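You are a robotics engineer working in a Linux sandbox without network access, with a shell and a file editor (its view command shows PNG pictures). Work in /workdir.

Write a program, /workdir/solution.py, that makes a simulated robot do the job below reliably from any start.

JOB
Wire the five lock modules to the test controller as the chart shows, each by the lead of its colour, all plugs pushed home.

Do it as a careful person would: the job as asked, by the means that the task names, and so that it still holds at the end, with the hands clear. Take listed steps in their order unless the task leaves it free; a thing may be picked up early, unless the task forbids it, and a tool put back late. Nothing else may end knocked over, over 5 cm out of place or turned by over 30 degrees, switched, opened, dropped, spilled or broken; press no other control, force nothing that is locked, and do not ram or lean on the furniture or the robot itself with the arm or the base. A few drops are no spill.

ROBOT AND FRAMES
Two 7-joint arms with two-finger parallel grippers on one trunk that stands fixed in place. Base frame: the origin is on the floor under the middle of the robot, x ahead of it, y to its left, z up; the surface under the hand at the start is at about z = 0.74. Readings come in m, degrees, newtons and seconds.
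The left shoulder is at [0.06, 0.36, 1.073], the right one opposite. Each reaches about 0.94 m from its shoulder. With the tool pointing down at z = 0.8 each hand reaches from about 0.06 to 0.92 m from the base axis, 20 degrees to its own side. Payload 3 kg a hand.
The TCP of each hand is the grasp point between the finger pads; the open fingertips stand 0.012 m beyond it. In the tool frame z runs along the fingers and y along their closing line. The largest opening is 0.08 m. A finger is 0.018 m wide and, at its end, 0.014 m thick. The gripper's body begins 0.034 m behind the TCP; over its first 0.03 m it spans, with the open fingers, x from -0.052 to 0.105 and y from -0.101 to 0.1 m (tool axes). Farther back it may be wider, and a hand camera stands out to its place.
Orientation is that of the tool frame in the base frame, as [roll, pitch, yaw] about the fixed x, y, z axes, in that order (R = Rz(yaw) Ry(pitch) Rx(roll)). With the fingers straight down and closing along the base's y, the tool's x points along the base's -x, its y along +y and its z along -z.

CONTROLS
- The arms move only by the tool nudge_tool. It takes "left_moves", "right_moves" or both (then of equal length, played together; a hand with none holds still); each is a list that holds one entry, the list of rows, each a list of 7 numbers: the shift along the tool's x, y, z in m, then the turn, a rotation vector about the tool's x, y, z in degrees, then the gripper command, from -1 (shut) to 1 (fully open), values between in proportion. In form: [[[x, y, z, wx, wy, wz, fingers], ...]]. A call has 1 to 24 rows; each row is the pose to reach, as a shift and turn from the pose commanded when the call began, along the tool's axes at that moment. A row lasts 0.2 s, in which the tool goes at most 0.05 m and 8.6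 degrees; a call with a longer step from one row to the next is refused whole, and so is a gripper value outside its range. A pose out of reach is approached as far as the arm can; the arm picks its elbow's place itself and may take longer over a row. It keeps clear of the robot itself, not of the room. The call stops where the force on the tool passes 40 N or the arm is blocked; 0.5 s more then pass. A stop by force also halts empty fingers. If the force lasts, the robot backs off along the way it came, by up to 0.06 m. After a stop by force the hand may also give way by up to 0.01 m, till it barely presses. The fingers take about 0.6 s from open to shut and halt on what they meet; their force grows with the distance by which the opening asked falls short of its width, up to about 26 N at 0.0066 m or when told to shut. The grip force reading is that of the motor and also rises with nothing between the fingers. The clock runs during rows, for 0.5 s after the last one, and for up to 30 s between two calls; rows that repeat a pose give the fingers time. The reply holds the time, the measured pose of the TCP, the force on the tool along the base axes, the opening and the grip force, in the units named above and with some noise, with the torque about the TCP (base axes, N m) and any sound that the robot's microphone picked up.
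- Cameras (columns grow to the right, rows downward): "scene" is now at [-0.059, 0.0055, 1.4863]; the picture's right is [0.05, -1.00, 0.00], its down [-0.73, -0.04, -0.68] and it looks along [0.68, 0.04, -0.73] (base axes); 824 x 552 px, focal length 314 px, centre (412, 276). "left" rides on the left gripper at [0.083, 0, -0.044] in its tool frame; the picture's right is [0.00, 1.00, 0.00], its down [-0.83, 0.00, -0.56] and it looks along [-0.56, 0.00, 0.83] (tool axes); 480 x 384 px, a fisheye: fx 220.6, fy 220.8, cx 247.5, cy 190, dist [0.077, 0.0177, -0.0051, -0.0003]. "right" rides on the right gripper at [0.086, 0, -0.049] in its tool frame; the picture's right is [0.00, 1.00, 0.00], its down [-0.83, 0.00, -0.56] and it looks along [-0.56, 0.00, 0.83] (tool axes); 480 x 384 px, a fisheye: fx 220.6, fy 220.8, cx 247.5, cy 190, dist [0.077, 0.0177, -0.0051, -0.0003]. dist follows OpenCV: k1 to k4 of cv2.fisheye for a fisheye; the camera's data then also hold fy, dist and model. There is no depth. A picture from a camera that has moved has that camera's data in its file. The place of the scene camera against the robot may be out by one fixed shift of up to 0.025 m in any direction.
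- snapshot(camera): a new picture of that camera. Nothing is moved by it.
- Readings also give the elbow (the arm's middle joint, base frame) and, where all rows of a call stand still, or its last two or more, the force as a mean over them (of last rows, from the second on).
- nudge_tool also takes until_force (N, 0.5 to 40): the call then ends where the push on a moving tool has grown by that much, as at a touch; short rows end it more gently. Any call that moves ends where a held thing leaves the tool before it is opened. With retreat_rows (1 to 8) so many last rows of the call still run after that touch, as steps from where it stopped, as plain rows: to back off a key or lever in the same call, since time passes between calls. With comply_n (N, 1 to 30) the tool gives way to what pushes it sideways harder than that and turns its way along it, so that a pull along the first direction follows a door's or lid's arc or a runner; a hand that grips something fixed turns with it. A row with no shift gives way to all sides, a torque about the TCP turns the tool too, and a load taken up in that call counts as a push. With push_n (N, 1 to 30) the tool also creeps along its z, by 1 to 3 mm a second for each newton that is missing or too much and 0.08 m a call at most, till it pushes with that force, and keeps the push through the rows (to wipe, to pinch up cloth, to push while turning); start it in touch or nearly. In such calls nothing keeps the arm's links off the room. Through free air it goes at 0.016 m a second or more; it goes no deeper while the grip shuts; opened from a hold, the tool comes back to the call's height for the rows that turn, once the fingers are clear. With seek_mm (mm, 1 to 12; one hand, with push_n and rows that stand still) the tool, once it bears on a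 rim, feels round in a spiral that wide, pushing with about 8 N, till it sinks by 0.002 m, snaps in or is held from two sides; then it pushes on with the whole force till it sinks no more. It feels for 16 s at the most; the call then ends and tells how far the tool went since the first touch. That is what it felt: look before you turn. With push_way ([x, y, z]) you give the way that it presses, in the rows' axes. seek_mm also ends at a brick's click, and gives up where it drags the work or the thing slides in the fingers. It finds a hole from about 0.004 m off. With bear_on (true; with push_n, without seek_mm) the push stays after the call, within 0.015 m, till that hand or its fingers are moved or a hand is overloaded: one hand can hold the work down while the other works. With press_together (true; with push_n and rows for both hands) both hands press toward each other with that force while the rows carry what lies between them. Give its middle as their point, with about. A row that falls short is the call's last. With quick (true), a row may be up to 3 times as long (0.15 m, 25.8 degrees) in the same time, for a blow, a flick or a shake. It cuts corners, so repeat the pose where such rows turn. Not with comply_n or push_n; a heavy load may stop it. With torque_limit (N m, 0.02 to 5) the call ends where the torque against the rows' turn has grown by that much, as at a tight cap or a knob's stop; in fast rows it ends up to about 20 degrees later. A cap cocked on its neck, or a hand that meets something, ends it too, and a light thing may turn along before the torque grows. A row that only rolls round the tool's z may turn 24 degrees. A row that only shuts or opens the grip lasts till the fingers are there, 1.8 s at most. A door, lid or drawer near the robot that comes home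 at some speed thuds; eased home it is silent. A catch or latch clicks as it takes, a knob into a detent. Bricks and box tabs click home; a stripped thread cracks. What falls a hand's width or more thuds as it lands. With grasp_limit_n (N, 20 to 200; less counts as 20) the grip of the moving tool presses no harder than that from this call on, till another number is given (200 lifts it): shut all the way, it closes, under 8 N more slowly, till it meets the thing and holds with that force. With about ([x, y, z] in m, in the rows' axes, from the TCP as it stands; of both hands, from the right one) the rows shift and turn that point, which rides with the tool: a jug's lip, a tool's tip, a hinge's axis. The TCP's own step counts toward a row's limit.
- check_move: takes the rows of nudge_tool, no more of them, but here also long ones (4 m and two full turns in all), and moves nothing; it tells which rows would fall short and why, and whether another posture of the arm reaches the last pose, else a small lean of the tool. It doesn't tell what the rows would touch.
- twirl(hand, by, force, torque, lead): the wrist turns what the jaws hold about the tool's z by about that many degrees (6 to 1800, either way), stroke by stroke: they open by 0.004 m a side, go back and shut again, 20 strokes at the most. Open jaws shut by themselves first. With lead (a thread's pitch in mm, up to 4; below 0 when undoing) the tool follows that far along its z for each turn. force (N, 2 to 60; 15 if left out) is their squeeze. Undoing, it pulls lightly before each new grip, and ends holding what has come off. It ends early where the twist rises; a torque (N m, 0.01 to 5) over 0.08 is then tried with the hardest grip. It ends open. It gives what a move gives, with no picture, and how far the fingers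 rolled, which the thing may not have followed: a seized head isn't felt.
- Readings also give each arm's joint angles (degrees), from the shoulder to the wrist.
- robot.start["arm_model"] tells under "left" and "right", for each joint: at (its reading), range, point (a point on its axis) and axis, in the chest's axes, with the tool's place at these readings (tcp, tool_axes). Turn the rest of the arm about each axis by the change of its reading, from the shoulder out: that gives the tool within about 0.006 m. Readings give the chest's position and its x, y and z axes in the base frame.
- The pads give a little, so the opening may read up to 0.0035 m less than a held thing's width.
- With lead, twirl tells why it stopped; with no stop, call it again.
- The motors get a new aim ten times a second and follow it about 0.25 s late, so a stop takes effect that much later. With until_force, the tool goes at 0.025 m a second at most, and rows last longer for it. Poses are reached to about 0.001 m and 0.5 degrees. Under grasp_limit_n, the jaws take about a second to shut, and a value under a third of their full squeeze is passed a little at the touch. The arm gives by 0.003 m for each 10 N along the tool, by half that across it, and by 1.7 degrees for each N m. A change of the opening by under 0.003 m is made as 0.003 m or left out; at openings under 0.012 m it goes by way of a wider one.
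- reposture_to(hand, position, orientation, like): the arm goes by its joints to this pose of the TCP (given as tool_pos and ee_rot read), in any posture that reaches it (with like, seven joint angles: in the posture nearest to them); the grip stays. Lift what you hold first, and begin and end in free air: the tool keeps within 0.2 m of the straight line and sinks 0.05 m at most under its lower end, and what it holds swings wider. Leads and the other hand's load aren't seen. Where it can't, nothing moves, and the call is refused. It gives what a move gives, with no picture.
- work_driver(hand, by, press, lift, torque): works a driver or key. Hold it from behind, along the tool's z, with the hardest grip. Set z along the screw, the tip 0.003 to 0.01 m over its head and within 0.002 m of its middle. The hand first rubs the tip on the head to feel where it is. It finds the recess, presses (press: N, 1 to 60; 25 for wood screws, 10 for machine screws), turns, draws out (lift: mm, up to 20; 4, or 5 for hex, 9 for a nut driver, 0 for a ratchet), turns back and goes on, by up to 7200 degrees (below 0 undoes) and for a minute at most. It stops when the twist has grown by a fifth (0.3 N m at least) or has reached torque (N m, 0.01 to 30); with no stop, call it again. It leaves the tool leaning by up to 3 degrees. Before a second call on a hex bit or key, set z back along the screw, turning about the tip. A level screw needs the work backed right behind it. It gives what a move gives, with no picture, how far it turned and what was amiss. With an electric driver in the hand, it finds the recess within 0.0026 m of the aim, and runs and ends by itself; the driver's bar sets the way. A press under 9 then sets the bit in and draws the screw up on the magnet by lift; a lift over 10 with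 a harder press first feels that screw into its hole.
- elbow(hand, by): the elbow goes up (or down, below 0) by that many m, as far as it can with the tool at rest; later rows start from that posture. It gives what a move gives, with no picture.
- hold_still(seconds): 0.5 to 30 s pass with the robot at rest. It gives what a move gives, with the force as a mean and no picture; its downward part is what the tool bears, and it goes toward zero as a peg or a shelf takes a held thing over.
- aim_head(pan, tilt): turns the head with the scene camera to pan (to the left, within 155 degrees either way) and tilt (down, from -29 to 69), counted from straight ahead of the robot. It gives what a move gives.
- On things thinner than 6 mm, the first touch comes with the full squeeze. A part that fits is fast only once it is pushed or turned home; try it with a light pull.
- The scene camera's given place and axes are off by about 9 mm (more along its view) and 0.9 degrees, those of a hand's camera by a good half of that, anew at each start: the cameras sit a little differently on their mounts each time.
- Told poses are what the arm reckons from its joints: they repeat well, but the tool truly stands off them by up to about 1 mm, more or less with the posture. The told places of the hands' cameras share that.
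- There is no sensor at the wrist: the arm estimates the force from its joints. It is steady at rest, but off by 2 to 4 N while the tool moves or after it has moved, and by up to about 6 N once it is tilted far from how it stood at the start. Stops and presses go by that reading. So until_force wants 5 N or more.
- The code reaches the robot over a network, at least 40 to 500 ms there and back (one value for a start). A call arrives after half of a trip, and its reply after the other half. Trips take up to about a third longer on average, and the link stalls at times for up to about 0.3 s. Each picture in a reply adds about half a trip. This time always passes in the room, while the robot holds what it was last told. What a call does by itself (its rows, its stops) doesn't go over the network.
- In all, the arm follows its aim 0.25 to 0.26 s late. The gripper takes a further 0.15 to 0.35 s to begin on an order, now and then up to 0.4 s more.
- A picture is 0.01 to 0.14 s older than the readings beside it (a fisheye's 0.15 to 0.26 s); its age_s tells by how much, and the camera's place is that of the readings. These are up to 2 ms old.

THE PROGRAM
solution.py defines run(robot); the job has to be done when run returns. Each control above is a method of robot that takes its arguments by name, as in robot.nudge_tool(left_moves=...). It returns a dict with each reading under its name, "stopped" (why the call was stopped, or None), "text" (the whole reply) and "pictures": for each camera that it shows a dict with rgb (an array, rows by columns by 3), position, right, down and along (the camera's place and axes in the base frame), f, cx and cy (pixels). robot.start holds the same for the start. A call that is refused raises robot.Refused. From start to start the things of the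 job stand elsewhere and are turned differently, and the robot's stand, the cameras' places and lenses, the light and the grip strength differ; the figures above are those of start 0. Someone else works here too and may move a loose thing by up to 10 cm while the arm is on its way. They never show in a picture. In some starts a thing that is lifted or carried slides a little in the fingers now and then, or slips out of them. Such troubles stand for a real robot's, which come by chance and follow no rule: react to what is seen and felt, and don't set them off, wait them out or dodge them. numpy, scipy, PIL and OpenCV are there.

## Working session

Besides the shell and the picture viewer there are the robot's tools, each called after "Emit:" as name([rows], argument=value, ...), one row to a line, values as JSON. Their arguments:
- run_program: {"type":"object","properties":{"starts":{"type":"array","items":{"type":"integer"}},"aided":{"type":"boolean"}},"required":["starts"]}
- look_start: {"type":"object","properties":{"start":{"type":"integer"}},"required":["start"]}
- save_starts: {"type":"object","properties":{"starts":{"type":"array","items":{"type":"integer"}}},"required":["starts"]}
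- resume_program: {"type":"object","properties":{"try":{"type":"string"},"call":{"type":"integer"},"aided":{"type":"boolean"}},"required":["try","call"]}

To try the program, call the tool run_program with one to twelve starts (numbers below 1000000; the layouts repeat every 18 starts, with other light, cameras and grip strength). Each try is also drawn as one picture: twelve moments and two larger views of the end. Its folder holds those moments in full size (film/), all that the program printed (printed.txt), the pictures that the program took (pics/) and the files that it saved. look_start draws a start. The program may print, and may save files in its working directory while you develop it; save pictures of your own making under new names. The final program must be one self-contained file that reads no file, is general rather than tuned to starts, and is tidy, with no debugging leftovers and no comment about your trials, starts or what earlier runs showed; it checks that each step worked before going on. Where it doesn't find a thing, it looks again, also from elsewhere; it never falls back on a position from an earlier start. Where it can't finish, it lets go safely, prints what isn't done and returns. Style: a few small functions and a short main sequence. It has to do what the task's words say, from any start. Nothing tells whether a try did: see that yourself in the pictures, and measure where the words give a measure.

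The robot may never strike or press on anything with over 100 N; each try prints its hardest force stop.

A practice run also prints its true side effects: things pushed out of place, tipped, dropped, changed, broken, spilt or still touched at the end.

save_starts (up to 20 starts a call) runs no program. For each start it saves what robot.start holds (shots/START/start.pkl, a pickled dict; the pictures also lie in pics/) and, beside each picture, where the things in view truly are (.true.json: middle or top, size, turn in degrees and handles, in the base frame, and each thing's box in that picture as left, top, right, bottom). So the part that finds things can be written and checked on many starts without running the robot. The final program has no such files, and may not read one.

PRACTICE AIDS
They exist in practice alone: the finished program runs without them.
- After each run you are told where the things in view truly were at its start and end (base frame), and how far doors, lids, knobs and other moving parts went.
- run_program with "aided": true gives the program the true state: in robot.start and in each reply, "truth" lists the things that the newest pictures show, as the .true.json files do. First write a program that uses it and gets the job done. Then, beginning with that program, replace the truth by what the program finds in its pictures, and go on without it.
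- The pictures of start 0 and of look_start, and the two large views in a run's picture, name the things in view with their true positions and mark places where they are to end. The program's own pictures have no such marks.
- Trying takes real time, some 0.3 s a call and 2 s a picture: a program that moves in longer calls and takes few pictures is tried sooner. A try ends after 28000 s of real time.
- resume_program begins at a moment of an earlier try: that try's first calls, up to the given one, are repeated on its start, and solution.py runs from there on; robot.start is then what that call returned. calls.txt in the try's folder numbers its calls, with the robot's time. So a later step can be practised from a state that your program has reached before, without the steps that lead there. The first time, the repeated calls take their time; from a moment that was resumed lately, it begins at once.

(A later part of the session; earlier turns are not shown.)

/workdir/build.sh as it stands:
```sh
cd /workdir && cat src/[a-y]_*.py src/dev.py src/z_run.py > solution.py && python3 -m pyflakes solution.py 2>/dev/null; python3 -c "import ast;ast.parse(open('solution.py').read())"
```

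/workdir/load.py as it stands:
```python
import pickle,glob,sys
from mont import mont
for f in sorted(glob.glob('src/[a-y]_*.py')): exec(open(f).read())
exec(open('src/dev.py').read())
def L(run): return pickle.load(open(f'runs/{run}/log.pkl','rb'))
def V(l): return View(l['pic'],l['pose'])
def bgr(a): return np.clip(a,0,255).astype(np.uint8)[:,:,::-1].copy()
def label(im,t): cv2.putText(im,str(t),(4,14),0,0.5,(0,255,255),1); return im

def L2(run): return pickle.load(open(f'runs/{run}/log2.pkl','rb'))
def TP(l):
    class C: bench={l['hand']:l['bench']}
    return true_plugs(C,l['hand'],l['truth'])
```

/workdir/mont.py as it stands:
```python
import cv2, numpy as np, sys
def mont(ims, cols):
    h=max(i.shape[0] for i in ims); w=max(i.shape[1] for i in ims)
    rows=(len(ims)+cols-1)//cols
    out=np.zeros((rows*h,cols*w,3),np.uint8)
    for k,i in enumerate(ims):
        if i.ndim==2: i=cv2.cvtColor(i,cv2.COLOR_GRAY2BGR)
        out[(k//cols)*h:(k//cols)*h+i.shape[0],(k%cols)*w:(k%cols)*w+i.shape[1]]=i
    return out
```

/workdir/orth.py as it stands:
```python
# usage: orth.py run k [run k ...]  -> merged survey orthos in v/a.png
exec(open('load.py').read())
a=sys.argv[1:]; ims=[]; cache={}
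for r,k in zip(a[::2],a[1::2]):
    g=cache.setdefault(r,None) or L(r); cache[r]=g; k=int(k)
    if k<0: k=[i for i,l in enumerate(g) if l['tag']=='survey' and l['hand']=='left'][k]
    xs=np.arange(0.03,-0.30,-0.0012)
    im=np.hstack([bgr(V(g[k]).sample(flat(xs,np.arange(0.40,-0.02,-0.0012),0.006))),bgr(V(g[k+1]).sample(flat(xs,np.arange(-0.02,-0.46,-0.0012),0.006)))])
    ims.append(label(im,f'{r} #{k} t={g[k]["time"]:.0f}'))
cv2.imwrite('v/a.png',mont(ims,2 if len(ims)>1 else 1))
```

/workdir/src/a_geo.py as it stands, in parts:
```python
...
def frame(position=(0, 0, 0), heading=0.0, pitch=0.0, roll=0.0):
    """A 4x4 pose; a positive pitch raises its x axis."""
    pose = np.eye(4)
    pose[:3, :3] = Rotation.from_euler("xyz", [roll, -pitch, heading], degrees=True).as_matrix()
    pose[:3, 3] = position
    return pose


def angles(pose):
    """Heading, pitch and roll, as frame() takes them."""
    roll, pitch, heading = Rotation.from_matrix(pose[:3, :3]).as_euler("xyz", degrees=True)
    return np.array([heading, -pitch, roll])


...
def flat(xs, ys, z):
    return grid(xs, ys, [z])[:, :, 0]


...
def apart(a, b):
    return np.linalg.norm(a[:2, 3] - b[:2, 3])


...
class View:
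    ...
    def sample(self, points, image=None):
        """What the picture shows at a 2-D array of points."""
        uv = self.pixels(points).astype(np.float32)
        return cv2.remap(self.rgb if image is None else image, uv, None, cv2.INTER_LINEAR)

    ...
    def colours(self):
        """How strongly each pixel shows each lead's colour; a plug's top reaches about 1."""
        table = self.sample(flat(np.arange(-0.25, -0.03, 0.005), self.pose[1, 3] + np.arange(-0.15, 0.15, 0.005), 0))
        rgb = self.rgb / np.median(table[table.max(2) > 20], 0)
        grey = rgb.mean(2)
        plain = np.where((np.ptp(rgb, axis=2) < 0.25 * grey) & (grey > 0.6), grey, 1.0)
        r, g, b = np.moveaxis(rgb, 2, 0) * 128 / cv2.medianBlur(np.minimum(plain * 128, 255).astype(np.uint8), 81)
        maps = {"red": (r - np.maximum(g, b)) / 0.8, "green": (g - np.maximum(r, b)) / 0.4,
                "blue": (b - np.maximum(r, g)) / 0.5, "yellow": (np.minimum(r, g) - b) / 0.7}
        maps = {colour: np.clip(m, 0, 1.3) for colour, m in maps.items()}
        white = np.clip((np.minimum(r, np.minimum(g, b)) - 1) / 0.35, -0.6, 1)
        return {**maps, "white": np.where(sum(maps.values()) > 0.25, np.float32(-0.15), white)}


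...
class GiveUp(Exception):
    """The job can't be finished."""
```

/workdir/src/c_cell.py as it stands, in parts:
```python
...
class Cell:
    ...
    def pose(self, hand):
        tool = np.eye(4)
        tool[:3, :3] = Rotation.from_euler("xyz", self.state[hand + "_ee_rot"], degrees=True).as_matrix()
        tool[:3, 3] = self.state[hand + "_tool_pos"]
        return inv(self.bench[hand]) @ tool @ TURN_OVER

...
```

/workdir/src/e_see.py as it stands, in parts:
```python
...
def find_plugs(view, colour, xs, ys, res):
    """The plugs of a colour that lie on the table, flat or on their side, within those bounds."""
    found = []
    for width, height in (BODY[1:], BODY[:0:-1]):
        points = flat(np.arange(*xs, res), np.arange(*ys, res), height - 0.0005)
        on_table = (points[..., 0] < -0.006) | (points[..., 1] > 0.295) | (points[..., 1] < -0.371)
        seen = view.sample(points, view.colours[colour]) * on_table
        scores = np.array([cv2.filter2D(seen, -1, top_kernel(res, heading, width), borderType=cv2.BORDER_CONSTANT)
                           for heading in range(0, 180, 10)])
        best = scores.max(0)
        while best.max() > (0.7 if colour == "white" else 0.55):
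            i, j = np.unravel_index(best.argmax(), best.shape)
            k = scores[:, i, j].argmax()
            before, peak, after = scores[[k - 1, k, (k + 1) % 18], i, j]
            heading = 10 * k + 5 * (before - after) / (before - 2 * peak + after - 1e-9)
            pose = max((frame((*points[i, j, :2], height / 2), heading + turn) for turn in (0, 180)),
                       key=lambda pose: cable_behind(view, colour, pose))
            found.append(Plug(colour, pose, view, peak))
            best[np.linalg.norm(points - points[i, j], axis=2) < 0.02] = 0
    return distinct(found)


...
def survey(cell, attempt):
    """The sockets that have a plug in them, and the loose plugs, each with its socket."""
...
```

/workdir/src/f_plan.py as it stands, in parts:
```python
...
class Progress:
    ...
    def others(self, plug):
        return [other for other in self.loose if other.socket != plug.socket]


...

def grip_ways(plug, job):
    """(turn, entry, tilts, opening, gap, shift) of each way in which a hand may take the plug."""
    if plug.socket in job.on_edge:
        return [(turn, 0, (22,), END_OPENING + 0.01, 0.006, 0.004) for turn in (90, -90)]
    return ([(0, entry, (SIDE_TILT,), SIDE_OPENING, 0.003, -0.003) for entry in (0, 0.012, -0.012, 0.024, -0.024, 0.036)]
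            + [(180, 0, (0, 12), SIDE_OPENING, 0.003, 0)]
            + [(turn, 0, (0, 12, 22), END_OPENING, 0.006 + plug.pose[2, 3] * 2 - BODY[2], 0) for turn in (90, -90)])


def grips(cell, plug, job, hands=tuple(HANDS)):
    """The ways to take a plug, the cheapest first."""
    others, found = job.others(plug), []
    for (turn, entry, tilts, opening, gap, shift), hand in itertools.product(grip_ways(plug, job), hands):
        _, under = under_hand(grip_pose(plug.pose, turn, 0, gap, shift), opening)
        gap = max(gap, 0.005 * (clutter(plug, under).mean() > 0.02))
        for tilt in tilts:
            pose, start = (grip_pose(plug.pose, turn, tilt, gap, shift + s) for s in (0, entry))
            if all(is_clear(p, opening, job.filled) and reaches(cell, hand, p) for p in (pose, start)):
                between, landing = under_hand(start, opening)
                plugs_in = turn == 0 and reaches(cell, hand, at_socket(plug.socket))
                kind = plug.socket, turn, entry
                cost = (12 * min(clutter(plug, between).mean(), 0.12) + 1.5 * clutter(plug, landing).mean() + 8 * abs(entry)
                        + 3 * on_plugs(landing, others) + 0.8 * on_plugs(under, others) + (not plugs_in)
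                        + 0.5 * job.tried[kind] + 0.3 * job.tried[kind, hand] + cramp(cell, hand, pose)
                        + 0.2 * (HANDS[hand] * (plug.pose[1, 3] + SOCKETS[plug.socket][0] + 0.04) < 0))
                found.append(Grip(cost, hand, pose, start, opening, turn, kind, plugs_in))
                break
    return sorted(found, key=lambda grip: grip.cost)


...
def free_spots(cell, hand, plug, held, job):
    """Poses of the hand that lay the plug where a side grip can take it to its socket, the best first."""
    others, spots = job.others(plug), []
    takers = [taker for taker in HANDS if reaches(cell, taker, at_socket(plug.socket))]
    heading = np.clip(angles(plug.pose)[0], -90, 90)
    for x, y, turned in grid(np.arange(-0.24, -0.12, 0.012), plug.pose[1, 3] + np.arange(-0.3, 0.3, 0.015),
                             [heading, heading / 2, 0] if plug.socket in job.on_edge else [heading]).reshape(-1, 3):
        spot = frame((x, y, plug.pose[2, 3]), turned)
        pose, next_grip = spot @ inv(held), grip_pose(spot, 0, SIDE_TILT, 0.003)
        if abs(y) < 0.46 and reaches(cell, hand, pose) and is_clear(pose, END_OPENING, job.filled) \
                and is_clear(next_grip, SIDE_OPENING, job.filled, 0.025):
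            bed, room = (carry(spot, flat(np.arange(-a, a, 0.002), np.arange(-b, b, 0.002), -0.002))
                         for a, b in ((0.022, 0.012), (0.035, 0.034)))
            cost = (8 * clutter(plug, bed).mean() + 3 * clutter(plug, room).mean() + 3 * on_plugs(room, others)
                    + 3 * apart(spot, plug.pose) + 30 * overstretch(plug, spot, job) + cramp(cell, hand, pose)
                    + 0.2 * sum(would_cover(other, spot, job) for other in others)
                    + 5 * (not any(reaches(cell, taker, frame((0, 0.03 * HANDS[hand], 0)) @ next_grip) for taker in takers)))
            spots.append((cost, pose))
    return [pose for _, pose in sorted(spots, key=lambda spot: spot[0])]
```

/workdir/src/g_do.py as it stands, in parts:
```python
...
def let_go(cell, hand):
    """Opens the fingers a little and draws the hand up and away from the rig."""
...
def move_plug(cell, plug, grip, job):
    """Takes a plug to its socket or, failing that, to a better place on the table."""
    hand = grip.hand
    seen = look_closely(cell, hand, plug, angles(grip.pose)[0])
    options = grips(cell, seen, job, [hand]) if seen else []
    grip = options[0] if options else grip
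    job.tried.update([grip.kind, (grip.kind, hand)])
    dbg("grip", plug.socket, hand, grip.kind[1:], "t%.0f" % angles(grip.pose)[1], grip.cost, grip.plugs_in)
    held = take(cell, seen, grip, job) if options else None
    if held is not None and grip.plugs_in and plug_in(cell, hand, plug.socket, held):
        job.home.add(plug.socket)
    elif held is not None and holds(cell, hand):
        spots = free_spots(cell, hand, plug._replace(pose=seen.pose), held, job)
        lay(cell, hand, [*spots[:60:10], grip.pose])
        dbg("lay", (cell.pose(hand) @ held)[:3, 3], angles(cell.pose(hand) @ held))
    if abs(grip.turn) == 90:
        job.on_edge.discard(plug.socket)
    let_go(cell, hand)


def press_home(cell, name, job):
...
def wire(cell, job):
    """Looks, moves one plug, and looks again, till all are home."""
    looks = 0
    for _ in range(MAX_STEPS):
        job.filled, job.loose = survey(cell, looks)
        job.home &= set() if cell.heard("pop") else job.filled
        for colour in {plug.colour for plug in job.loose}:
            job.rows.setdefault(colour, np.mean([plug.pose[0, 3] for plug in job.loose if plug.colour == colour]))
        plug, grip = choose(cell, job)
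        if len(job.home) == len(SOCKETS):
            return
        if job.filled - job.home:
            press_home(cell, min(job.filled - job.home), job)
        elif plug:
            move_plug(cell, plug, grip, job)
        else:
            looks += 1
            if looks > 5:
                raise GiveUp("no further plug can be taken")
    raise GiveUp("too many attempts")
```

```bash
cd /workdir; python3 - <<'E'
def sub(f,a,b):
    s=open(f).read(); assert a in s,(f,a); open(f,'w').write(s.replace(a,b))
f='src/f_plan.py'
sub(f,'''    others, found = job.others(plug), []
    for (turn''','''    others, found = job.others(plug), []
    unturned = frame(heading=laying_heading(plug) - angles(plug.pose)[0])
    for (turn''')
sub(f,'''for p in (pose, start)):
                between''','''for p in (pose, start)) \\
                    and abs(angles(pose)[0] + angles(unturned)[0]) < 150:
                between''')
sub(f,'''    unturned = frame(heading=laying_heading(plug) - angles(plug.pose)[0])''','''    back = laying_heading(plug) - angles(plug.pose)[0]''')
sub(f,'angles(unturned)[0]','back')
sub(f,'''    heading = np.clip(angles(plug.pose)[0], -90, 90)
''','''    heading = laying_heading(plug)
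''')
sub(f,'''def grip_ways(''','''def laying_heading(plug):
    return np.clip(angles(plug.pose)[0], -90, 90)


def grip_ways(''')
E
python3 t13.py 009_start14 009_start4 009_start9 009_start16 009_start5
```

```text
009_start14 2.3932058811187744 {'white': -114, 'red': -169, 'blue': -69, 'green': -192, 'yellow': -130} {'FINGER': 125, 'J2': -390, 'J1': 102, 'MOTOR': -401, 'KEYPAD': 168, 'J4': -353, 'J5': 291, 'DOOR': -224, 'J3': 284, 'POWER': -234}
   J3(l 0.3) J2(r R t12 0.6)->-131,-390 J2(r 0.6) J5(r 0.3) J4(r R t-0 0.6)->-131,-307 J4(r 0.6) MOTOR(r 0.0) J1(l R t-0 1.2)->-167,72 J1(l 1.2) KEYPAD(l R t-0 1.2)->-155,183 FINGER(l 0.0) KEYPAD(l 0.0) DOOR(r R t-0 1.9)->-203,-118 POWER(r 0.0) DOOR(r 0.0) 0.037743568420410156 1.0502874851226807
009_start4 2.3069427013397217 {'white': -137, 'red': -197, 'blue': -42, 'green': -176, 'yellow': -83} {'FINGER': 162, 'J2': -360, 'J1': 156, 'MOTOR': -366, 'KEYPAD': 185, 'J4': -338, 'J5': 374, 'DOOR': -146, 'J3': 227, 'POWER': -294}
   J3(l R t-0 0.0)->-131,226 J3(l 0.0) J2(r 0.6) J5(l 0.3) J1(l 0.0) J4(r R t12 0.6)->-143,-292 J4(r 0.6) POWER(r R t-0 0.0)->-143,-294 POWER(r 0.0) DOOR(r 0.0) MOTOR(r 0.0) KEYPAD(l R t12 1.2)->-131,214 KEYPAD(l 1.2) FINGER(l 0.0) 0.04215383529663086 1.2073068618774414
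009_start9 2.300469160079956 {'white': -104, 'red': -167, 'blue': -54, 'green': -137, 'yellow': -140} {'FINGER': 93, 'J2': -419, 'J1': 89, 'MOTOR': -422, 'KEYPAD': 197, 'J4': -320, 'J5': 311, 'DOOR': -207, 'J3': 225, 'POWER': -267}
   J4(r R t12 0.6)->-191,-304 J2(r R t-0 0.6)->-179,-433 J2(r 0.6) J5(l 0.3) J3(r 0.0) J4(l 0.6) MOTOR(r 0.0) KEYPAD(l R t12 1.2)->-179,151 FINGER(r 0.0) KEYPAD(l 0.0) J1(r 0.0) POWER(r 1.2) DOOR(r 0.0) 0.04166889190673828 1.2815513610839844
009_start16 2.379807233810425 {'white': -29, 'red': -194, 'blue': -104, 'green': -156, 'yellow': -64} {'FINGER': 108, 'J2': -410, 'J1': 167, 'MOTOR': -354, 'KEYPAD': 192, 'J4': -329, 'J5': 356, 'DOOR': -165, 'J3': 302, 'POWER': -218}
   J3(l R t-0 0.3)->-131,301 J3(l 0.3) J2(r R t12 0.6)->-131,-409 J2(r 0.6) J5(l 0.3) J4(r R t-0 0.6)->-131,-328 J4(r 0.6) POWER(r R t12 0.0)->-131,-292 DOOR(r 0.0) MOTOR(r 0.0) POWER(r 0.0) FINGER(l R t12 1.2)->-191,228 J1(l 0.0) KEYPAD(l 0.0) FINGER(l 0.0) 0.04003334045410156 1.211538314819336
009_start5 2.2678375244140625 {'white': -119, 'red': -211, 'blue': -39, 'green': -209, 'yellow': -126} {'FINGER': 114, 'J1': 144, 'MOTOR': -369, 'KEYPAD': 201, 'J4': -320, 'J5': 239, 'DOOR': -273, 'J3': 225, 'POWER': -284}
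   J3(l R t-0 0.0)->-131,225 J3(l 0.0) J5(l 0.3) J4(r R t12 0.6)->-131,-319 J4(r 0.6) MOTOR(r 0.0) POWER(r 0.0) DOOR(r 0.0) KEYPAD(l R t12 1.2)->-131,306 FINGER(l 0.7) KEYPAD(l 0.0) J1(l 0.0) 0.040488481521606445 1.113738775253296
[180.  22.   0.] [180. -36.   0.] [-0.20821649  0.2         0.01843497]
[-1.42108547e-14  2.20000000e+01  0.00000000e+00] [-1.52294710e-14 -3.60000000e+01 -2.25494763e-15] [-0.19178351  0.2         0.01843497]
```

```bash
cd /workdir; sh build.sh; grep survey runs/009_start5/log.txt | head -2; python3 orth.py 009_start5 10
```

```text
[ 28.6] survey #10 MISSING FINGER:-119,114,96/1.3 J1:-215,144,99/1.0 MOTOR:-208,-371,-91/0.9 KEYPAD:-37,201,90/1.0 J4:-40,-320,-91/0.9 J5:-187,240,84/0.9 DOOR:-230,-273,-89/1.0 J3:-76,225,83/1.0 POWER:-176,-284,-101/1.0
[ 60.2] survey #14  FINGER:-119,113,95/1.3 J2:-74,-405,-85/0.7 J1:-215,144,99/1.0 MOTOR:-208,-371,-92/0.9 KEYPAD:-37,200,91/1.0 J4:-40,-321,-90/0.9 DOOR:-227,-290,-72/1.0 J3:-76,225,82/1.0 POWER:-176,-284,-101/1.0
```

View /workdir/v/a.png

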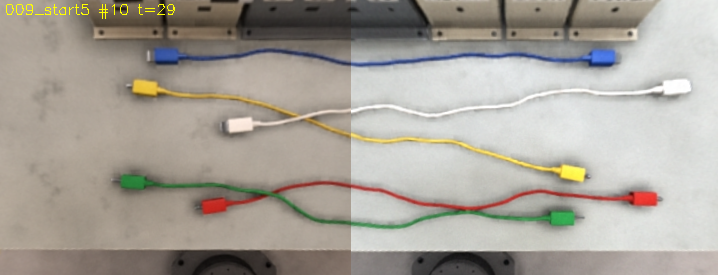

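```bash
cd /workdir; cat > t14.py <<'E'
exec(open('load.py').read().replace("exec(open(f).read())","exec(open(f).read().replace('(0.7 if colour == \"white\" else 0.55)','0.3'))"))
for run in sys.argv[1:]:
    g=L(run); T=[];F=[]; lv=[]
    ks=[k for k,l in enumerate(g) if l['tag']=='survey']
    for k in ks[:2]+ks[6:8]+ks[-8:-6]:
        l=g[k]; v=V(l); ys=(-0.06,0.55) if l['hand']=='left' else (-0.57,0.02)
        tp=[p for c,p in TP(l) if c=='white' and p[2,3]<0.02 and ys[0]+0.02<p[1,3]<ys[1]-0.02]
        f=find_plugs(v,'white',(-0.31,0.04),ys,0.0015)
        T+=[max([p.score for p in f if apart(p.pose,t)<0.01],default=0) for t in tp]
        F+=[max([(round(float(p.score),2),k,*np.round(p.pose[:2,3]*1000).astype(int).tolist()) for p in f if all(apart(p.pose,t)>0.02 for t in tp)],default=(0,))]
        table=v.sample(flat(np.arange(-0.25,-0.03,0.005),v.pose[1,3]+np.arange(-0.15,0.15,0.005),0)); lv.append(int(np.median(table)))
    print(run,lv[:2],np.round(T,2),sorted(F)[-2:])
E
python3 t14.py 009_start0 009_start14 009_start4 009_start9 009_start16 009_start5
python3 - <<'E'
def sub(f,a,b):
    s=open(f).read(); assert a in s,(f,a); open(f,'w').write(s.replace(a,b))
f='/workdir/src/a_geo.py'
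sub(f,'''        rgb = self.rgb / np.median(table[table.max(2) > 20], 0)
''','''        table = np.median(table[table.max(2) > 20], 0)
        rgb, headroom = self.rgb / table, np.clip(0.6 * (250 / table.mean() - 1), 0.15, 0.35)
''')
sub(f,'- 1) / 0.35, -0.6, 1)','- 1) / headroom, -0.6, 1)')
E
python3 t14.py 009_start0 009_start14 009_start4 009_start9 009_start16 009_start5
```

```text
009_start0 [116, 110] [1.37 1.41 1.25] [(0.68, 52, -260, -324), (0.69, 22, -19, 35)]
009_start14 [137, 153] [1.28 1.18 1.28 1.21] [(0.46, 23, -80, -240), (0.49, 57, -29, 237)]
009_start4 [185, 188] [1.21 1.   1.09 1.04 1.3 ] [(0.45, 76, -260, -59), (0.58, 75, -19, 35)]
009_start9 [181, 175] [1.18 0.95 1.34 1.09 0.64 1.11] [(0.58, 79, -76, -150), (0.81, 78, -116, -54)]
009_start16 [167, 175] [1.15 0.87 1.16 0.77 1.16 1.02] [(0.42, 71, -259, -46), (0.44, 10, -44, 129)]
009_start5 [156, 209] [1.27 0.59 1.23 0.64] [(0.53, 11, -260, -281), (0.55, 10, -260, 6)]
009_start0 [116, 110] [1.37 1.41 1.25] [(0.68, 52, -260, -324), (0.69, 22, -19, 35)]
009_start14 [137, 153] [1.28 1.18 1.28 1.21] [(0.46, 23, -80, -240), (0.49, 57, -29, 237)]
009_start4 [185, 188] [1.46 1.25 1.42 1.16 1.36] [(0.74, 75, -259, -46), (0.76, 76, -260, -59)]
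009_start9 [181, 175] [1.36 1.23 1.38 1.21 0.   1.11] [(0.58, 79, -76, -150), (0.87, 78, -116, -54)]
009_start16 [167, 175] [1.15 1.17 1.18 1.11 1.2  1.27] [(0.5, 22, -259, -312), (0.56, 71, -259, -46)]
009_start5 [156, 209] [1.28 1.19 1.27 1.18] [(0.71, 23, -260, 6), (0.89, 11, -260, -273)]
```

```bash
cd /workdir; sed -i 's|- 1) / headroom, -0.6, 1)|- 1) / headroom, -0.15, 1)|' src/a_geo.py; python3 t14.py 009_start0 009_start14 009_start4 009_start9 009_start16 009_start5
```

```text
009_start0 [116, 110] [1.15 1.17 1.1 ] [(0.67, 51, -19, 35), (0.68, 22, -19, 35)]
009_start14 [137, 153] [1.13 1.02 1.14 1.06] [(0.41, 58, -262, -557), (0.48, 57, -29, 237)]
009_start4 [185, 188] [1.19 1.04 1.15 0.99 1.18] [(0.67, 76, -259, -59), (0.68, 75, -259, -46)]
009_start9 [181, 175] [1.13 1.08 1.14 1.12 0.   0.98] [(0.5, 11, -83, -257), (0.79, 78, -116, -54)]
009_start16 [167, 175] [1.01 1.03 1.02 0.92 1.04 1.12] [(0.43, 22, -259, -311), (0.5, 71, -259, -46)]
009_start5 [156, 209] [1.11 0.99 1.12 0.99] [(0.62, 23, -260, 6), (0.79, 11, -260, -273)]
```

```bash
cd /workdir; python3 - <<'E'
def sub(f,a,b):
    s=open(f).read(); assert a in s,(f,a); open(f,'w').write(s.replace(a,b))
sub('src/e_see.py','(0.7 if colour == "white" else 0.55)','(0.65 if colour == "white" else 0.55)')
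f='src/g_do.py'
sub(f,'''        job.on_edge.discard(plug.socket)
    let_go(cell, hand)
''','''        job.on_edge.discard(plug.socket)
    let_go(cell, hand)
    return held is not None
''')
sub(f,'''        elif plug:
            move_plug(cell, plug, grip, job)
        else:
            looks += 1
            if looks > 5:
                raise GiveUp("no further plug can be taken")
''','''        elif plug and move_plug(cell, plug, grip, job):
            misses = 0
        else:
            misses += 1
            if misses > 7:
                raise GiveUp("no further plug can be taken")
''')
sub(f,"    looks = 0\n","    misses = 0\n")
sub(f,"survey(cell, looks)","survey(cell, misses)")
sub(f,'''or, failing that, to a better place on the table."""''','''or else to a better place on the table; whether it could be taken."""''')
E
sh build.sh
```

```text
(no output)
```

Emit:
run_program(starts=[1,2,3,4,6,7,9,14,16], aided=true)

```text
start 1: the program ran to its end; ended at 594 s after 361 calls; force stops 0; side effects: none; picture: runs/013_start1/film.png
truly, at the start (base frame, m): white lead middle [0.455, -0.038, 0.742]; white plug middle [0.451, 0.223, 0.746], turned 1.0 degrees; white plug middle [0.456, -0.298, 0.746], turned -179.0 degrees; red lead middle [0.391, -0.03, 0.742]; red plug middle [0.374, 0.23, 0.746], turned 3.0 degrees; red plug middle [0.405, -0.291, 0.746], turned -176.0 degrees; blue lead middle [0.538, -0.011, 0.742]; blue plug middle [0.534, 0.25, 0.746], turned 0.0 degrees; blue plug middle [0.538, -0.271, 0.746], turned -180.0 degrees; green lead middle [0.434, 0.061, 0.742]; green plug middle [0.439, 0.324, 0.746], turned -4.0 degrees; green plug middle [0.428, -0.202, 0.746], turned 179.0 degrees; yellow lead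 middle [0.501, 0.093, 0.742]; yellow plug middle [0.51, 0.353, 0.746], turned -2.0 degrees; yellow plug middle [0.488, -0.168, 0.746], turned 178.0 degrees; wiring chart middle [0.824, 0.002, 0.923], turned -93.0 degrees
truly, at the end (base frame, m): white lead middle [0.469, 0.224, 0.752]; white plug middle [0.58, 0.336, 0.776], turned 90.0 degrees; white plug middle [0.58, 0.13, 0.776], turned -90.0 degrees; red lead middle [0.454, 0.046, 0.757]; red plug middle [0.581, 0.172, 0.776], turned -90.0 degrees; red plug middle [0.581, -0.07, 0.776], turned -90.0 degrees; blue lead middle [0.474, 0.074, 0.755]; blue plug middle [0.308, 0.177, 0.707], turned -121.0 degrees; blue plug middle [0.58, 0.046, 0.776], turned -90.0 degrees; green lead middle [0.463, -0.044, 0.754]; green plug middle [0.583, 0.004, 0.776], turned -90.0 degrees; green plug middle [0.583, -0.153, 0.776], turned 91.0 degrees; yellow lead middle [0.476, -0.058, 0.753]; yellow plug middle [0.581, 0.088, 0.776], turned -90.0 degrees; yellow plug middle [0.58, -0.236, 0.776], turned -91.0 degrees; wiring chart middle [0.824, 0.002, 0.923], turned -93.0 degrees
Stopped: too many attempts
[593.0] DONE 9 ['KEYPAD']

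start 2: the program ran to its end; ended at 389 s after 251 calls; force stops 0; side effects: none; picture: runs/013_start2/film.png
truly, at the start (base frame, m): white lead middle [0.562, -0.204, 0.742]; white plug middle [0.548, 0.056, 0.746], turned 3.0 degrees; white plug middle [0.574, -0.465, 0.746], turned -177.0 degrees; red lead middle [0.472, -0.04, 0.742]; red plug middle [0.433, 0.213, 0.746], turned 22.0 degrees; red plug middle [0.466, -0.299, 0.746], turned 178.0 degrees; blue lead middle [0.643, -0.092, 0.742]; blue plug middle [0.646, 0.168, 0.746], turned -1.0 degrees; blue plug middle [0.638, -0.352, 0.746], turned 179.0 degrees; green lead middle [0.506, 0.046, 0.742]; green plug middle [0.482, 0.308, 0.746], turned 5.0 degrees; green plug middle [0.527, -0.217, 0.746], turned -175.0 degrees; yellow lead middle [0.575, -0.023, 0.742]; yellow plug middle [0.545, 0.236, 0.746], turned 6.0 degrees; yellow plug middle [0.602, -0.282, 0.746], turned -174.0 degrees
truly, at the end (base frame, m): white lead middle [0.594, 0.041, 0.756]; white plug middle [0.68, 0.186, 0.776], turned 90.0 degrees; white plug middle [0.68, -0.02, 0.776], turned -90.0 degrees; red lead middle [0.555, -0.106, 0.755]; red plug middle [0.681, 0.022, 0.776], turned -90.0 degrees; red plug middle [0.681, -0.22, 0.776], turned -90.0 degrees; blue lead middle [0.612, -0.043, 0.758]; blue plug middle [0.68, 0.096, 0.776], turned 90.0 degrees; blue plug middle [0.68, -0.104, 0.776], turned -90.0 degrees; green lead middle [0.573, -0.186, 0.753]; green plug middle [0.683, -0.146, 0.776], turned -90.0 degrees; green plug middle [0.683, -0.303, 0.776], turned 92.0 degrees; yellow lead middle [0.618, -0.183, 0.754]; yellow plug middle [0.681, -0.062, 0.776], turned -90.0 degrees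; yellow plug middle [0.681, -0.386, 0.776], turned 90.0 degrees; wiring chart middle [0.908, -0.211, 0.923], turned -91.0 degrees
[388.2] DONE 10 []

start 3: the program ran to its end; ended at 692 s after 377 calls; force stops 0; side effects: none; picture: runs/013_start3/film.png
truly, at the start (base frame, m): white lead middle [0.462, -0.034, 0.743]; white plug middle [0.473, 0.226, 0.746], turned -3.0 degrees; white plug middle [0.445, -0.293, 0.746], turned 178.0 degrees; red lead middle [0.421, 0.08, 0.742]; red plug middle [0.463, 0.334, 0.746], turned -1.0 degrees; red plug middle [0.375, -0.174, 0.746], turned 170.0 degrees; blue lead middle [0.535, 0.007, 0.742]; blue plug middle [0.548, 0.267, 0.746], turned -3.0 degrees; blue plug middle [0.519, -0.253, 0.746], turned 177.0 degrees; green lead middle [0.419, -0.021, 0.743]; green plug middle [0.433, 0.242, 0.746], turned -3.0 degrees; green plug middle [0.402, -0.282, 0.746], turned -179.0 degrees; yellow lead middle [0.449, 0.042, 0.743]; yellow plug middle [0.507, 0.294, 0.746], turned -10.0 degrees; yellow plug middle [0.436, -0.214, 0.746], turned -170.0 degrees; wiring chart middle [0.82, -0.045, 0.923], turned -85.0 degrees
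truly, at the end (base frame, m): white lead middle [0.504, 0.163, 0.758]; white plug middle [0.581, 0.336, 0.776], turned -90.0 degrees; white plug middle [0.581, 0.13, 0.776], turned -90.0 degrees; red lead middle [0.467, 0.035, 0.756]; red plug middle [0.581, 0.172, 0.776], turned -90.0 degrees; red plug middle [0.581, -0.07, 0.776], turned -90.0 degrees; blue lead middle [0.458, 0.131, 0.759]; blue plug middle [0.323, 0.311, 0.748], turned -171.0 degrees; blue plug middle [0.58, 0.046, 0.777], turned -90.0 degrees; green lead middle [0.446, -0.073, 0.755]; green plug middle [0.583, 0.004, 0.776], turned -90.0 degrees; green plug middle [0.583, -0.153, 0.776], turned -90.0 degrees; yellow lead middle [0.499, -0.037, 0.759]; yellow plug middle [0.581, 0.088, 0.776], turned -90.0 degrees; yellow plug middle [0.581, -0.236, 0.776], turned -90.0 degrees
Stopped: too many attempts
[692.4] DONE 9 ['KEYPAD']

start 4: the program ran to its end; ended at 731 s after 372 calls; force stops 0; side effects: none; picture: runs/013_start4/film.png
truly, at the start (base frame, m): white lead middle [0.459, -0.063, 0.742]; white plug middle [0.448, 0.197, 0.746], turned 2.0 degrees; white plug middle [0.466, -0.323, 0.746], turned -178.0 degrees; red lead middle [0.398, -0.068, 0.742]; red plug middle [0.385, 0.193, 0.746], turned 3.0 degrees; red plug middle [0.409, -0.328, 0.746], turned -177.0 degrees; blue lead middle [0.555, -0.039, 0.742]; blue plug middle [0.555, 0.221, 0.746], turned 0.0 degrees; blue plug middle [0.553, -0.3, 0.746], turned 180.0 degrees; green lead middle [0.42, 0.154, 0.742]; green plug middle [0.422, 0.417, 0.746], turned -1.0 degrees; green plug middle [0.414, -0.109, 0.746], turned 179.0 degrees; yellow lead middle [0.514, 0.004, 0.742]; yellow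 plug middle [0.521, 0.264, 0.746], turned -2.0 degrees; yellow plug middle [0.503, -0.257, 0.746], turned 178.0 degrees; wiring chart middle [0.795, -0.048, 0.923], turned -88.0 degrees
truly, at the end (base frame, m): white lead middle [0.499, 0.138, 0.756]; white plug middle [0.58, 0.08, 0.776], turned -90.0 degrees; red lead middle [0.395, -0.068, 0.742]; red plug middle [0.384, 0.193, 0.746], turned 0.0 degrees; red plug middle [0.409, -0.328, 0.746], turned -177.0 degrees; blue lead middle [0.529, 0.034, 0.756]; blue plug middle [0.58, -0.004, 0.777], turned -90.0 degrees; green lead middle [0.417, 0.092, 0.762]; green plug middle [0.403, 0.181, 0.746], turned 169.0 degrees; green plug middle [0.357, -0.104, 0.746], turned 159.0 degrees; yellow lead middle [0.526, -0.093, 0.756]; yellow plug middle [0.581, 0.038, 0.776], turned -90.0 degrees; yellow plug middle [0.581, -0.286, 0.776], turned 90.0 degrees; wiring chart middle [0.795, -0.048, 0.923], turned -88.0 degrees
Stopped: too many attempts
[730.5] DONE 6 ['DOOR', 'J1', 'J5', 'MOTOR']

start 6: the program ran to its end; ended at 643 s after 381 calls; force stops 0; side effects: none; picture: runs/013_start6/film.png
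truly, at the start (base frame, m): white lead middle [0.606, -0.144, 0.742]; white plug middle [0.621, 0.117, 0.746], turned -8.0 degrees; white plug middle [0.585, -0.403, 0.746], turned 176.0 degrees; red lead middle [0.52, 0.013, 0.742]; red plug middle [0.512, 0.274, 0.746], turned 2.0 degrees; red plug middle [0.525, -0.248, 0.746], turned -178.0 degrees; blue lead middle [0.669, -0.126, 0.742]; blue plug middle [0.676, 0.134, 0.746], turned -2.0 degrees; blue plug middle [0.657, -0.386, 0.746], turned 178.0 degrees; green lead middle [0.576, 0.075, 0.742]; green plug middle [0.561, 0.338, 0.746], turned 3.0 degrees; green plug middle [0.58, -0.188, 0.746], turned -178.0 degrees; yellow lead middle [0.634, -0.055, 0.742]; yellow plug middle [0.628, 0.205, 0.746], turned 8.0 degrees; yellow plug middle [0.627, -0.316, 0.746], turned 180.0 degrees
truly, at the end (base frame, m): white lead middle [0.564, 0.056, 0.758]; white plug middle [0.562, 0.134, 0.748], turned -121.0 degrees; white plug middle [0.729, 0.029, 0.776], turned -88.0 degrees; red lead middle [0.609, -0.028, 0.756]; red plug middle [0.731, 0.072, 0.776], turned -91.0 degrees; red plug middle [0.731, -0.17, 0.776], turned -90.0 degrees; blue lead middle [0.637, -0.059, 0.753]; blue plug middle [0.73, 0.145, 0.776], turned -89.0 degrees; blue plug middle [0.597, -0.274, 0.749], turned -139.0 degrees; green lead middle [0.679, -0.091, 0.766]; green plug middle [0.733, -0.096, 0.776], turned -91.0 degrees; green plug middle [0.733, -0.253, 0.776], turned 110.0 degrees; yellow lead middle [0.651, -0.177, 0.757]; yellow plug middle [0.731, -0.012, 0.776], turned -90.0 degrees; yellow plug middle [0.731, -0.336, 0.776], turned -90.0 degrees; wiring chart middle [0.981, 0.013, 0.923], turned -80.0 degrees
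Stopped: too many attempts
[643.1] DONE 8 ['FINGER', 'J4']

start 7: the program ran to its end; ended at 457 s after 285 calls; force stops 0; side effects: none; picture: runs/013_start7/film.png
truly, at the start (base frame, m): white lead middle [0.579, -0.119, 0.742]; white plug middle [0.56, 0.14, 0.746], turned 4.0 degrees; white plug middle [0.601, -0.379, 0.746], turned -174.0 degrees; red lead middle [0.483, -0.028, 0.742]; red plug middle [0.48, 0.233, 0.746], turned 0.0 degrees; red plug middle [0.482, -0.289, 0.746], turned -180.0 degrees; blue lead middle [0.652, -0.045, 0.742]; blue plug middle [0.651, 0.215, 0.746], turned 0.0 degrees; blue plug middle [0.649, -0.306, 0.746], turned 180.0 degrees; green lead middle [0.528, 0.09, 0.742]; green plug middle [0.539, 0.353, 0.746], turned -3.0 degrees; green plug middle [0.514, -0.172, 0.746], turned 177.0 degrees; yellow lead middle [0.603, 0.03, 0.742]; yellow plug middle [0.597, 0.29, 0.746], turned 1.0 degrees; yellow plug middle [0.607, -0.231, 0.746], turned -177.0 degrees; wiring chart middle [0.921, 0.068, 0.923], turned -86.0 degrees
truly, at the end (base frame, m): white lead middle [0.552, 0.143, 0.756]; white plug middle [0.681, 0.236, 0.776], turned -90.0 degrees; white plug middle [0.68, 0.03, 0.776], turned -90.0 degrees; red lead middle [0.554, -0.046, 0.756]; red plug middle [0.681, 0.072, 0.776], turned -90.0 degrees; red plug middle [0.68, -0.17, 0.775], turned -90.0 degrees; blue lead middle [0.621, 0.05, 0.759]; blue plug middle [0.681, 0.146, 0.776], turned -90.0 degrees; blue plug middle [0.68, -0.054, 0.776], turned -90.0 degrees; green lead middle [0.592, -0.108, 0.757]; green plug middle [0.683, -0.096, 0.776], turned -90.0 degrees; green plug middle [0.683, -0.253, 0.776], turned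 91.0 degrees; yellow lead middle [0.61, -0.043, 0.747]; yellow plug middle [0.681, -0.012, 0.776], turned -90.0 degrees; yellow plug middle [0.638, -0.237, 0.746], turned 21.0 degrees
Stopped: no further plug can be taken
[456.5] DONE 8 ['FINGER', 'POWER']

start 9: the program ran to its end; ended at 762 s after 409 calls; force stops 0; side effects: none; picture: runs/013_start9/film.png
truly, at the start (base frame, m): white lead middle [0.493, -0.227, 0.743]; white plug middle [0.463, 0.03, 0.746], turned 9.0 degrees; white plug middle [0.523, -0.485, 0.746], turned -171.0 degrees; red lead middle [0.43, -0.232, 0.742]; red plug middle [0.387, 0.025, 0.746], turned 9.0 degrees; red plug middle [0.469, -0.49, 0.746], turned -171.0 degrees; blue lead middle [0.546, -0.126, 0.742]; blue plug middle [0.546, 0.134, 0.746], turned 0.0 degrees; blue plug middle [0.542, -0.387, 0.746], turned 180.0 degrees; green lead middle [0.452, -0.012, 0.742]; green plug middle [0.464, 0.251, 0.746], turned -2.0 degrees; green plug middle [0.453, -0.274, 0.746], turned -173.0 degrees; yellow lead middle [0.461, -0.079, 0.744]; yellow plug middle [0.43, 0.163, 0.746], turned 31.0 degrees; yellow plug middle [0.481, -0.332, 0.746], turned -163.0 degrees; wiring chart middle [0.808, -0.115, 0.923], turned -86.0 degrees
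truly, at the end (base frame, m): white lead middle [0.421, -0.084, 0.74]; white plug middle [0.313, -0.06, 0.656], turned -149.0 degrees; white plug middle [0.58, -0.021, 0.776], turned -88.0 degrees; red lead middle [0.457, -0.11, 0.754]; red plug middle [0.58, 0.022, 0.775], turned -88.0 degrees; red plug middle [0.581, -0.22, 0.776], turned -90.0 degrees; blue lead middle [0.506, -0.077, 0.765]; blue plug middle [0.58, 0.095, 0.775], turned -88.0 degrees; blue plug middle [0.58, -0.105, 0.776], turned -87.0 degrees; green lead middle [0.473, -0.181, 0.755]; green plug middle [0.583, -0.146, 0.776], turned -90.0 degrees; green plug middle [0.583, -0.303, 0.776], turned -90.0 degrees; yellow lead middle [0.511, -0.199, 0.761]; yellow plug middle [0.581, -0.062, 0.776], turned 46.0 degrees; yellow plug middle [0.581, -0.386, 0.776], turned -90.0 degrees; wiring chart middle [0.808, -0.115, 0.923], turned -86.0 degrees
Stopped: too many attempts
[760.4] DONE 9 ['FINGER']

start 14: the program ran to its end; ended at 660 s after 388 calls; force stops 0; side effects: none; picture: runs/013_start14/film.png
truly, at the start (base frame, m): white lead middle [0.484, -0.146, 0.743]; white plug middle [0.464, 0.112, 0.746], turned 5.0 degrees; white plug middle [0.496, -0.403, 0.746], turned -180.0 degrees; red lead middle [0.435, -0.159, 0.745]; red plug middle [0.451, 0.09, 0.746], turned 16.0 degrees; red plug middle [0.4, -0.414, 0.746], turned 180.0 degrees; blue lead middle [0.528, -0.105, 0.742]; blue plug middle [0.52, 0.156, 0.746], turned 2.0 degrees; blue plug middle [0.533, -0.365, 0.746], turned -178.0 degrees; green lead middle [0.403, 0.022, 0.742]; green plug middle [0.375, 0.282, 0.746], turned 6.0 degrees; green plug middle [0.429, -0.237, 0.746], turned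 -179.0 degrees; yellow lead middle [0.477, 0.012, 0.744]; yellow plug middle [0.474, 0.273, 0.746], turned 0.0 degrees; yellow plug middle [0.456, -0.246, 0.746], turned 168.0 degrees; wiring chart middle [0.855, 0.021, 0.923], turned -98.0 degrees
truly, at the end (base frame, m): white lead middle [0.461, 0.049, 0.751]; white plug middle [0.581, 0.236, 0.776], turned -90.0 degrees; white plug middle [0.338, -0.128, 0.749], turned 155.0 degrees; red lead middle [0.454, -0.044, 0.754]; red plug middle [0.581, 0.072, 0.776], turned -90.0 degrees; red plug middle [0.58, -0.17, 0.775], turned -90.0 degrees; blue lead middle [0.509, -0.005, 0.75]; blue plug middle [0.427, 0.182, 0.748], turned -3.0 degrees; blue plug middle [0.58, -0.054, 0.776], turned -90.0 degrees; green lead middle [0.452, -0.151, 0.756]; green plug middle [0.583, -0.096, 0.776], turned -90.0 degrees; green plug middle [0.583, -0.253, 0.776], turned -90.0 degrees; yellow lead middle [0.51, -0.144, 0.754]; yellow plug middle [0.581, -0.012, 0.776], turned -90.0 degrees; yellow plug middle [0.581, -0.336, 0.776], turned 90.0 degrees; wiring chart middle [0.855, 0.021, 0.923], turned -98.0 degrees
Stopped: too many attempts
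[659.5] DONE 8 ['J2', 'KEYPAD']

start 16: the program ran to its end; ended at 625 s after 349 calls; force stops 0; side effects: none; picture: runs/013_start16/film.png
truly, at the start (base frame, m): white lead middle [0.669, -0.116, 0.743]; white plug middle [0.655, 0.145, 0.746], turned 3.0 degrees; white plug middle [0.68, -0.376, 0.746], turned -177.0 degrees; red lead middle [0.502, -0.056, 0.742]; red plug middle [0.483, 0.204, 0.746], turned 4.0 degrees; red plug middle [0.517, -0.316, 0.746], turned -176.0 degrees; blue lead middle [0.593, -0.031, 0.742]; blue plug middle [0.577, 0.229, 0.746], turned 3.0 degrees; blue plug middle [0.605, -0.291, 0.746], turned -177.0 degrees; green lead middle [0.539, 0.135, 0.742]; green plug middle [0.538, 0.398, 0.746], turned 0.0 degrees; green plug middle [0.537, -0.128, 0.746], turned -180.0 degrees; yellow lead middle [0.621, 0.081, 0.742]; yellow plug middle [0.623, 0.341, 0.746], turned -2.0 degrees; yellow plug middle [0.641, -0.179, 0.746], turned -168.0 degrees; wiring chart middle [0.89, 0.053, 0.923], turned -88.0 degrees
truly, at the end (base frame, m): white lead middle [0.592, 0.088, 0.752]; white plug middle [0.681, 0.286, 0.776], turned -90.0 degrees; white plug middle [0.641, -0.159, 0.746], turned -154.0 degrees; red lead middle [0.555, -0.006, 0.756]; red plug middle [0.681, 0.122, 0.776], turned -90.0 degrees; red plug middle [0.681, -0.12, 0.776], turned -90.0 degrees; blue lead middle [0.599, 0.04, 0.756]; blue plug middle [0.68, 0.196, 0.776], turned -90.0 degrees; blue plug middle [0.68, -0.004, 0.776], turned -90.0 degrees; green lead middle [0.556, -0.096, 0.752]; green plug middle [0.683, -0.046, 0.776], turned -90.0 degrees; green plug middle [0.683, -0.203, 0.775], turned -90.0 degrees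; yellow lead middle [0.61, 0.011, 0.748]; yellow plug middle [0.681, 0.038, 0.776], turned -90.0 degrees; yellow plug middle [0.63, -0.183, 0.746], turned 13.0 degrees; wiring chart middle [0.89, 0.053, 0.923], turned -88.0 degrees
Stopped: too many attempts
[623.7] DONE 8 ['J2', 'POWER']
```

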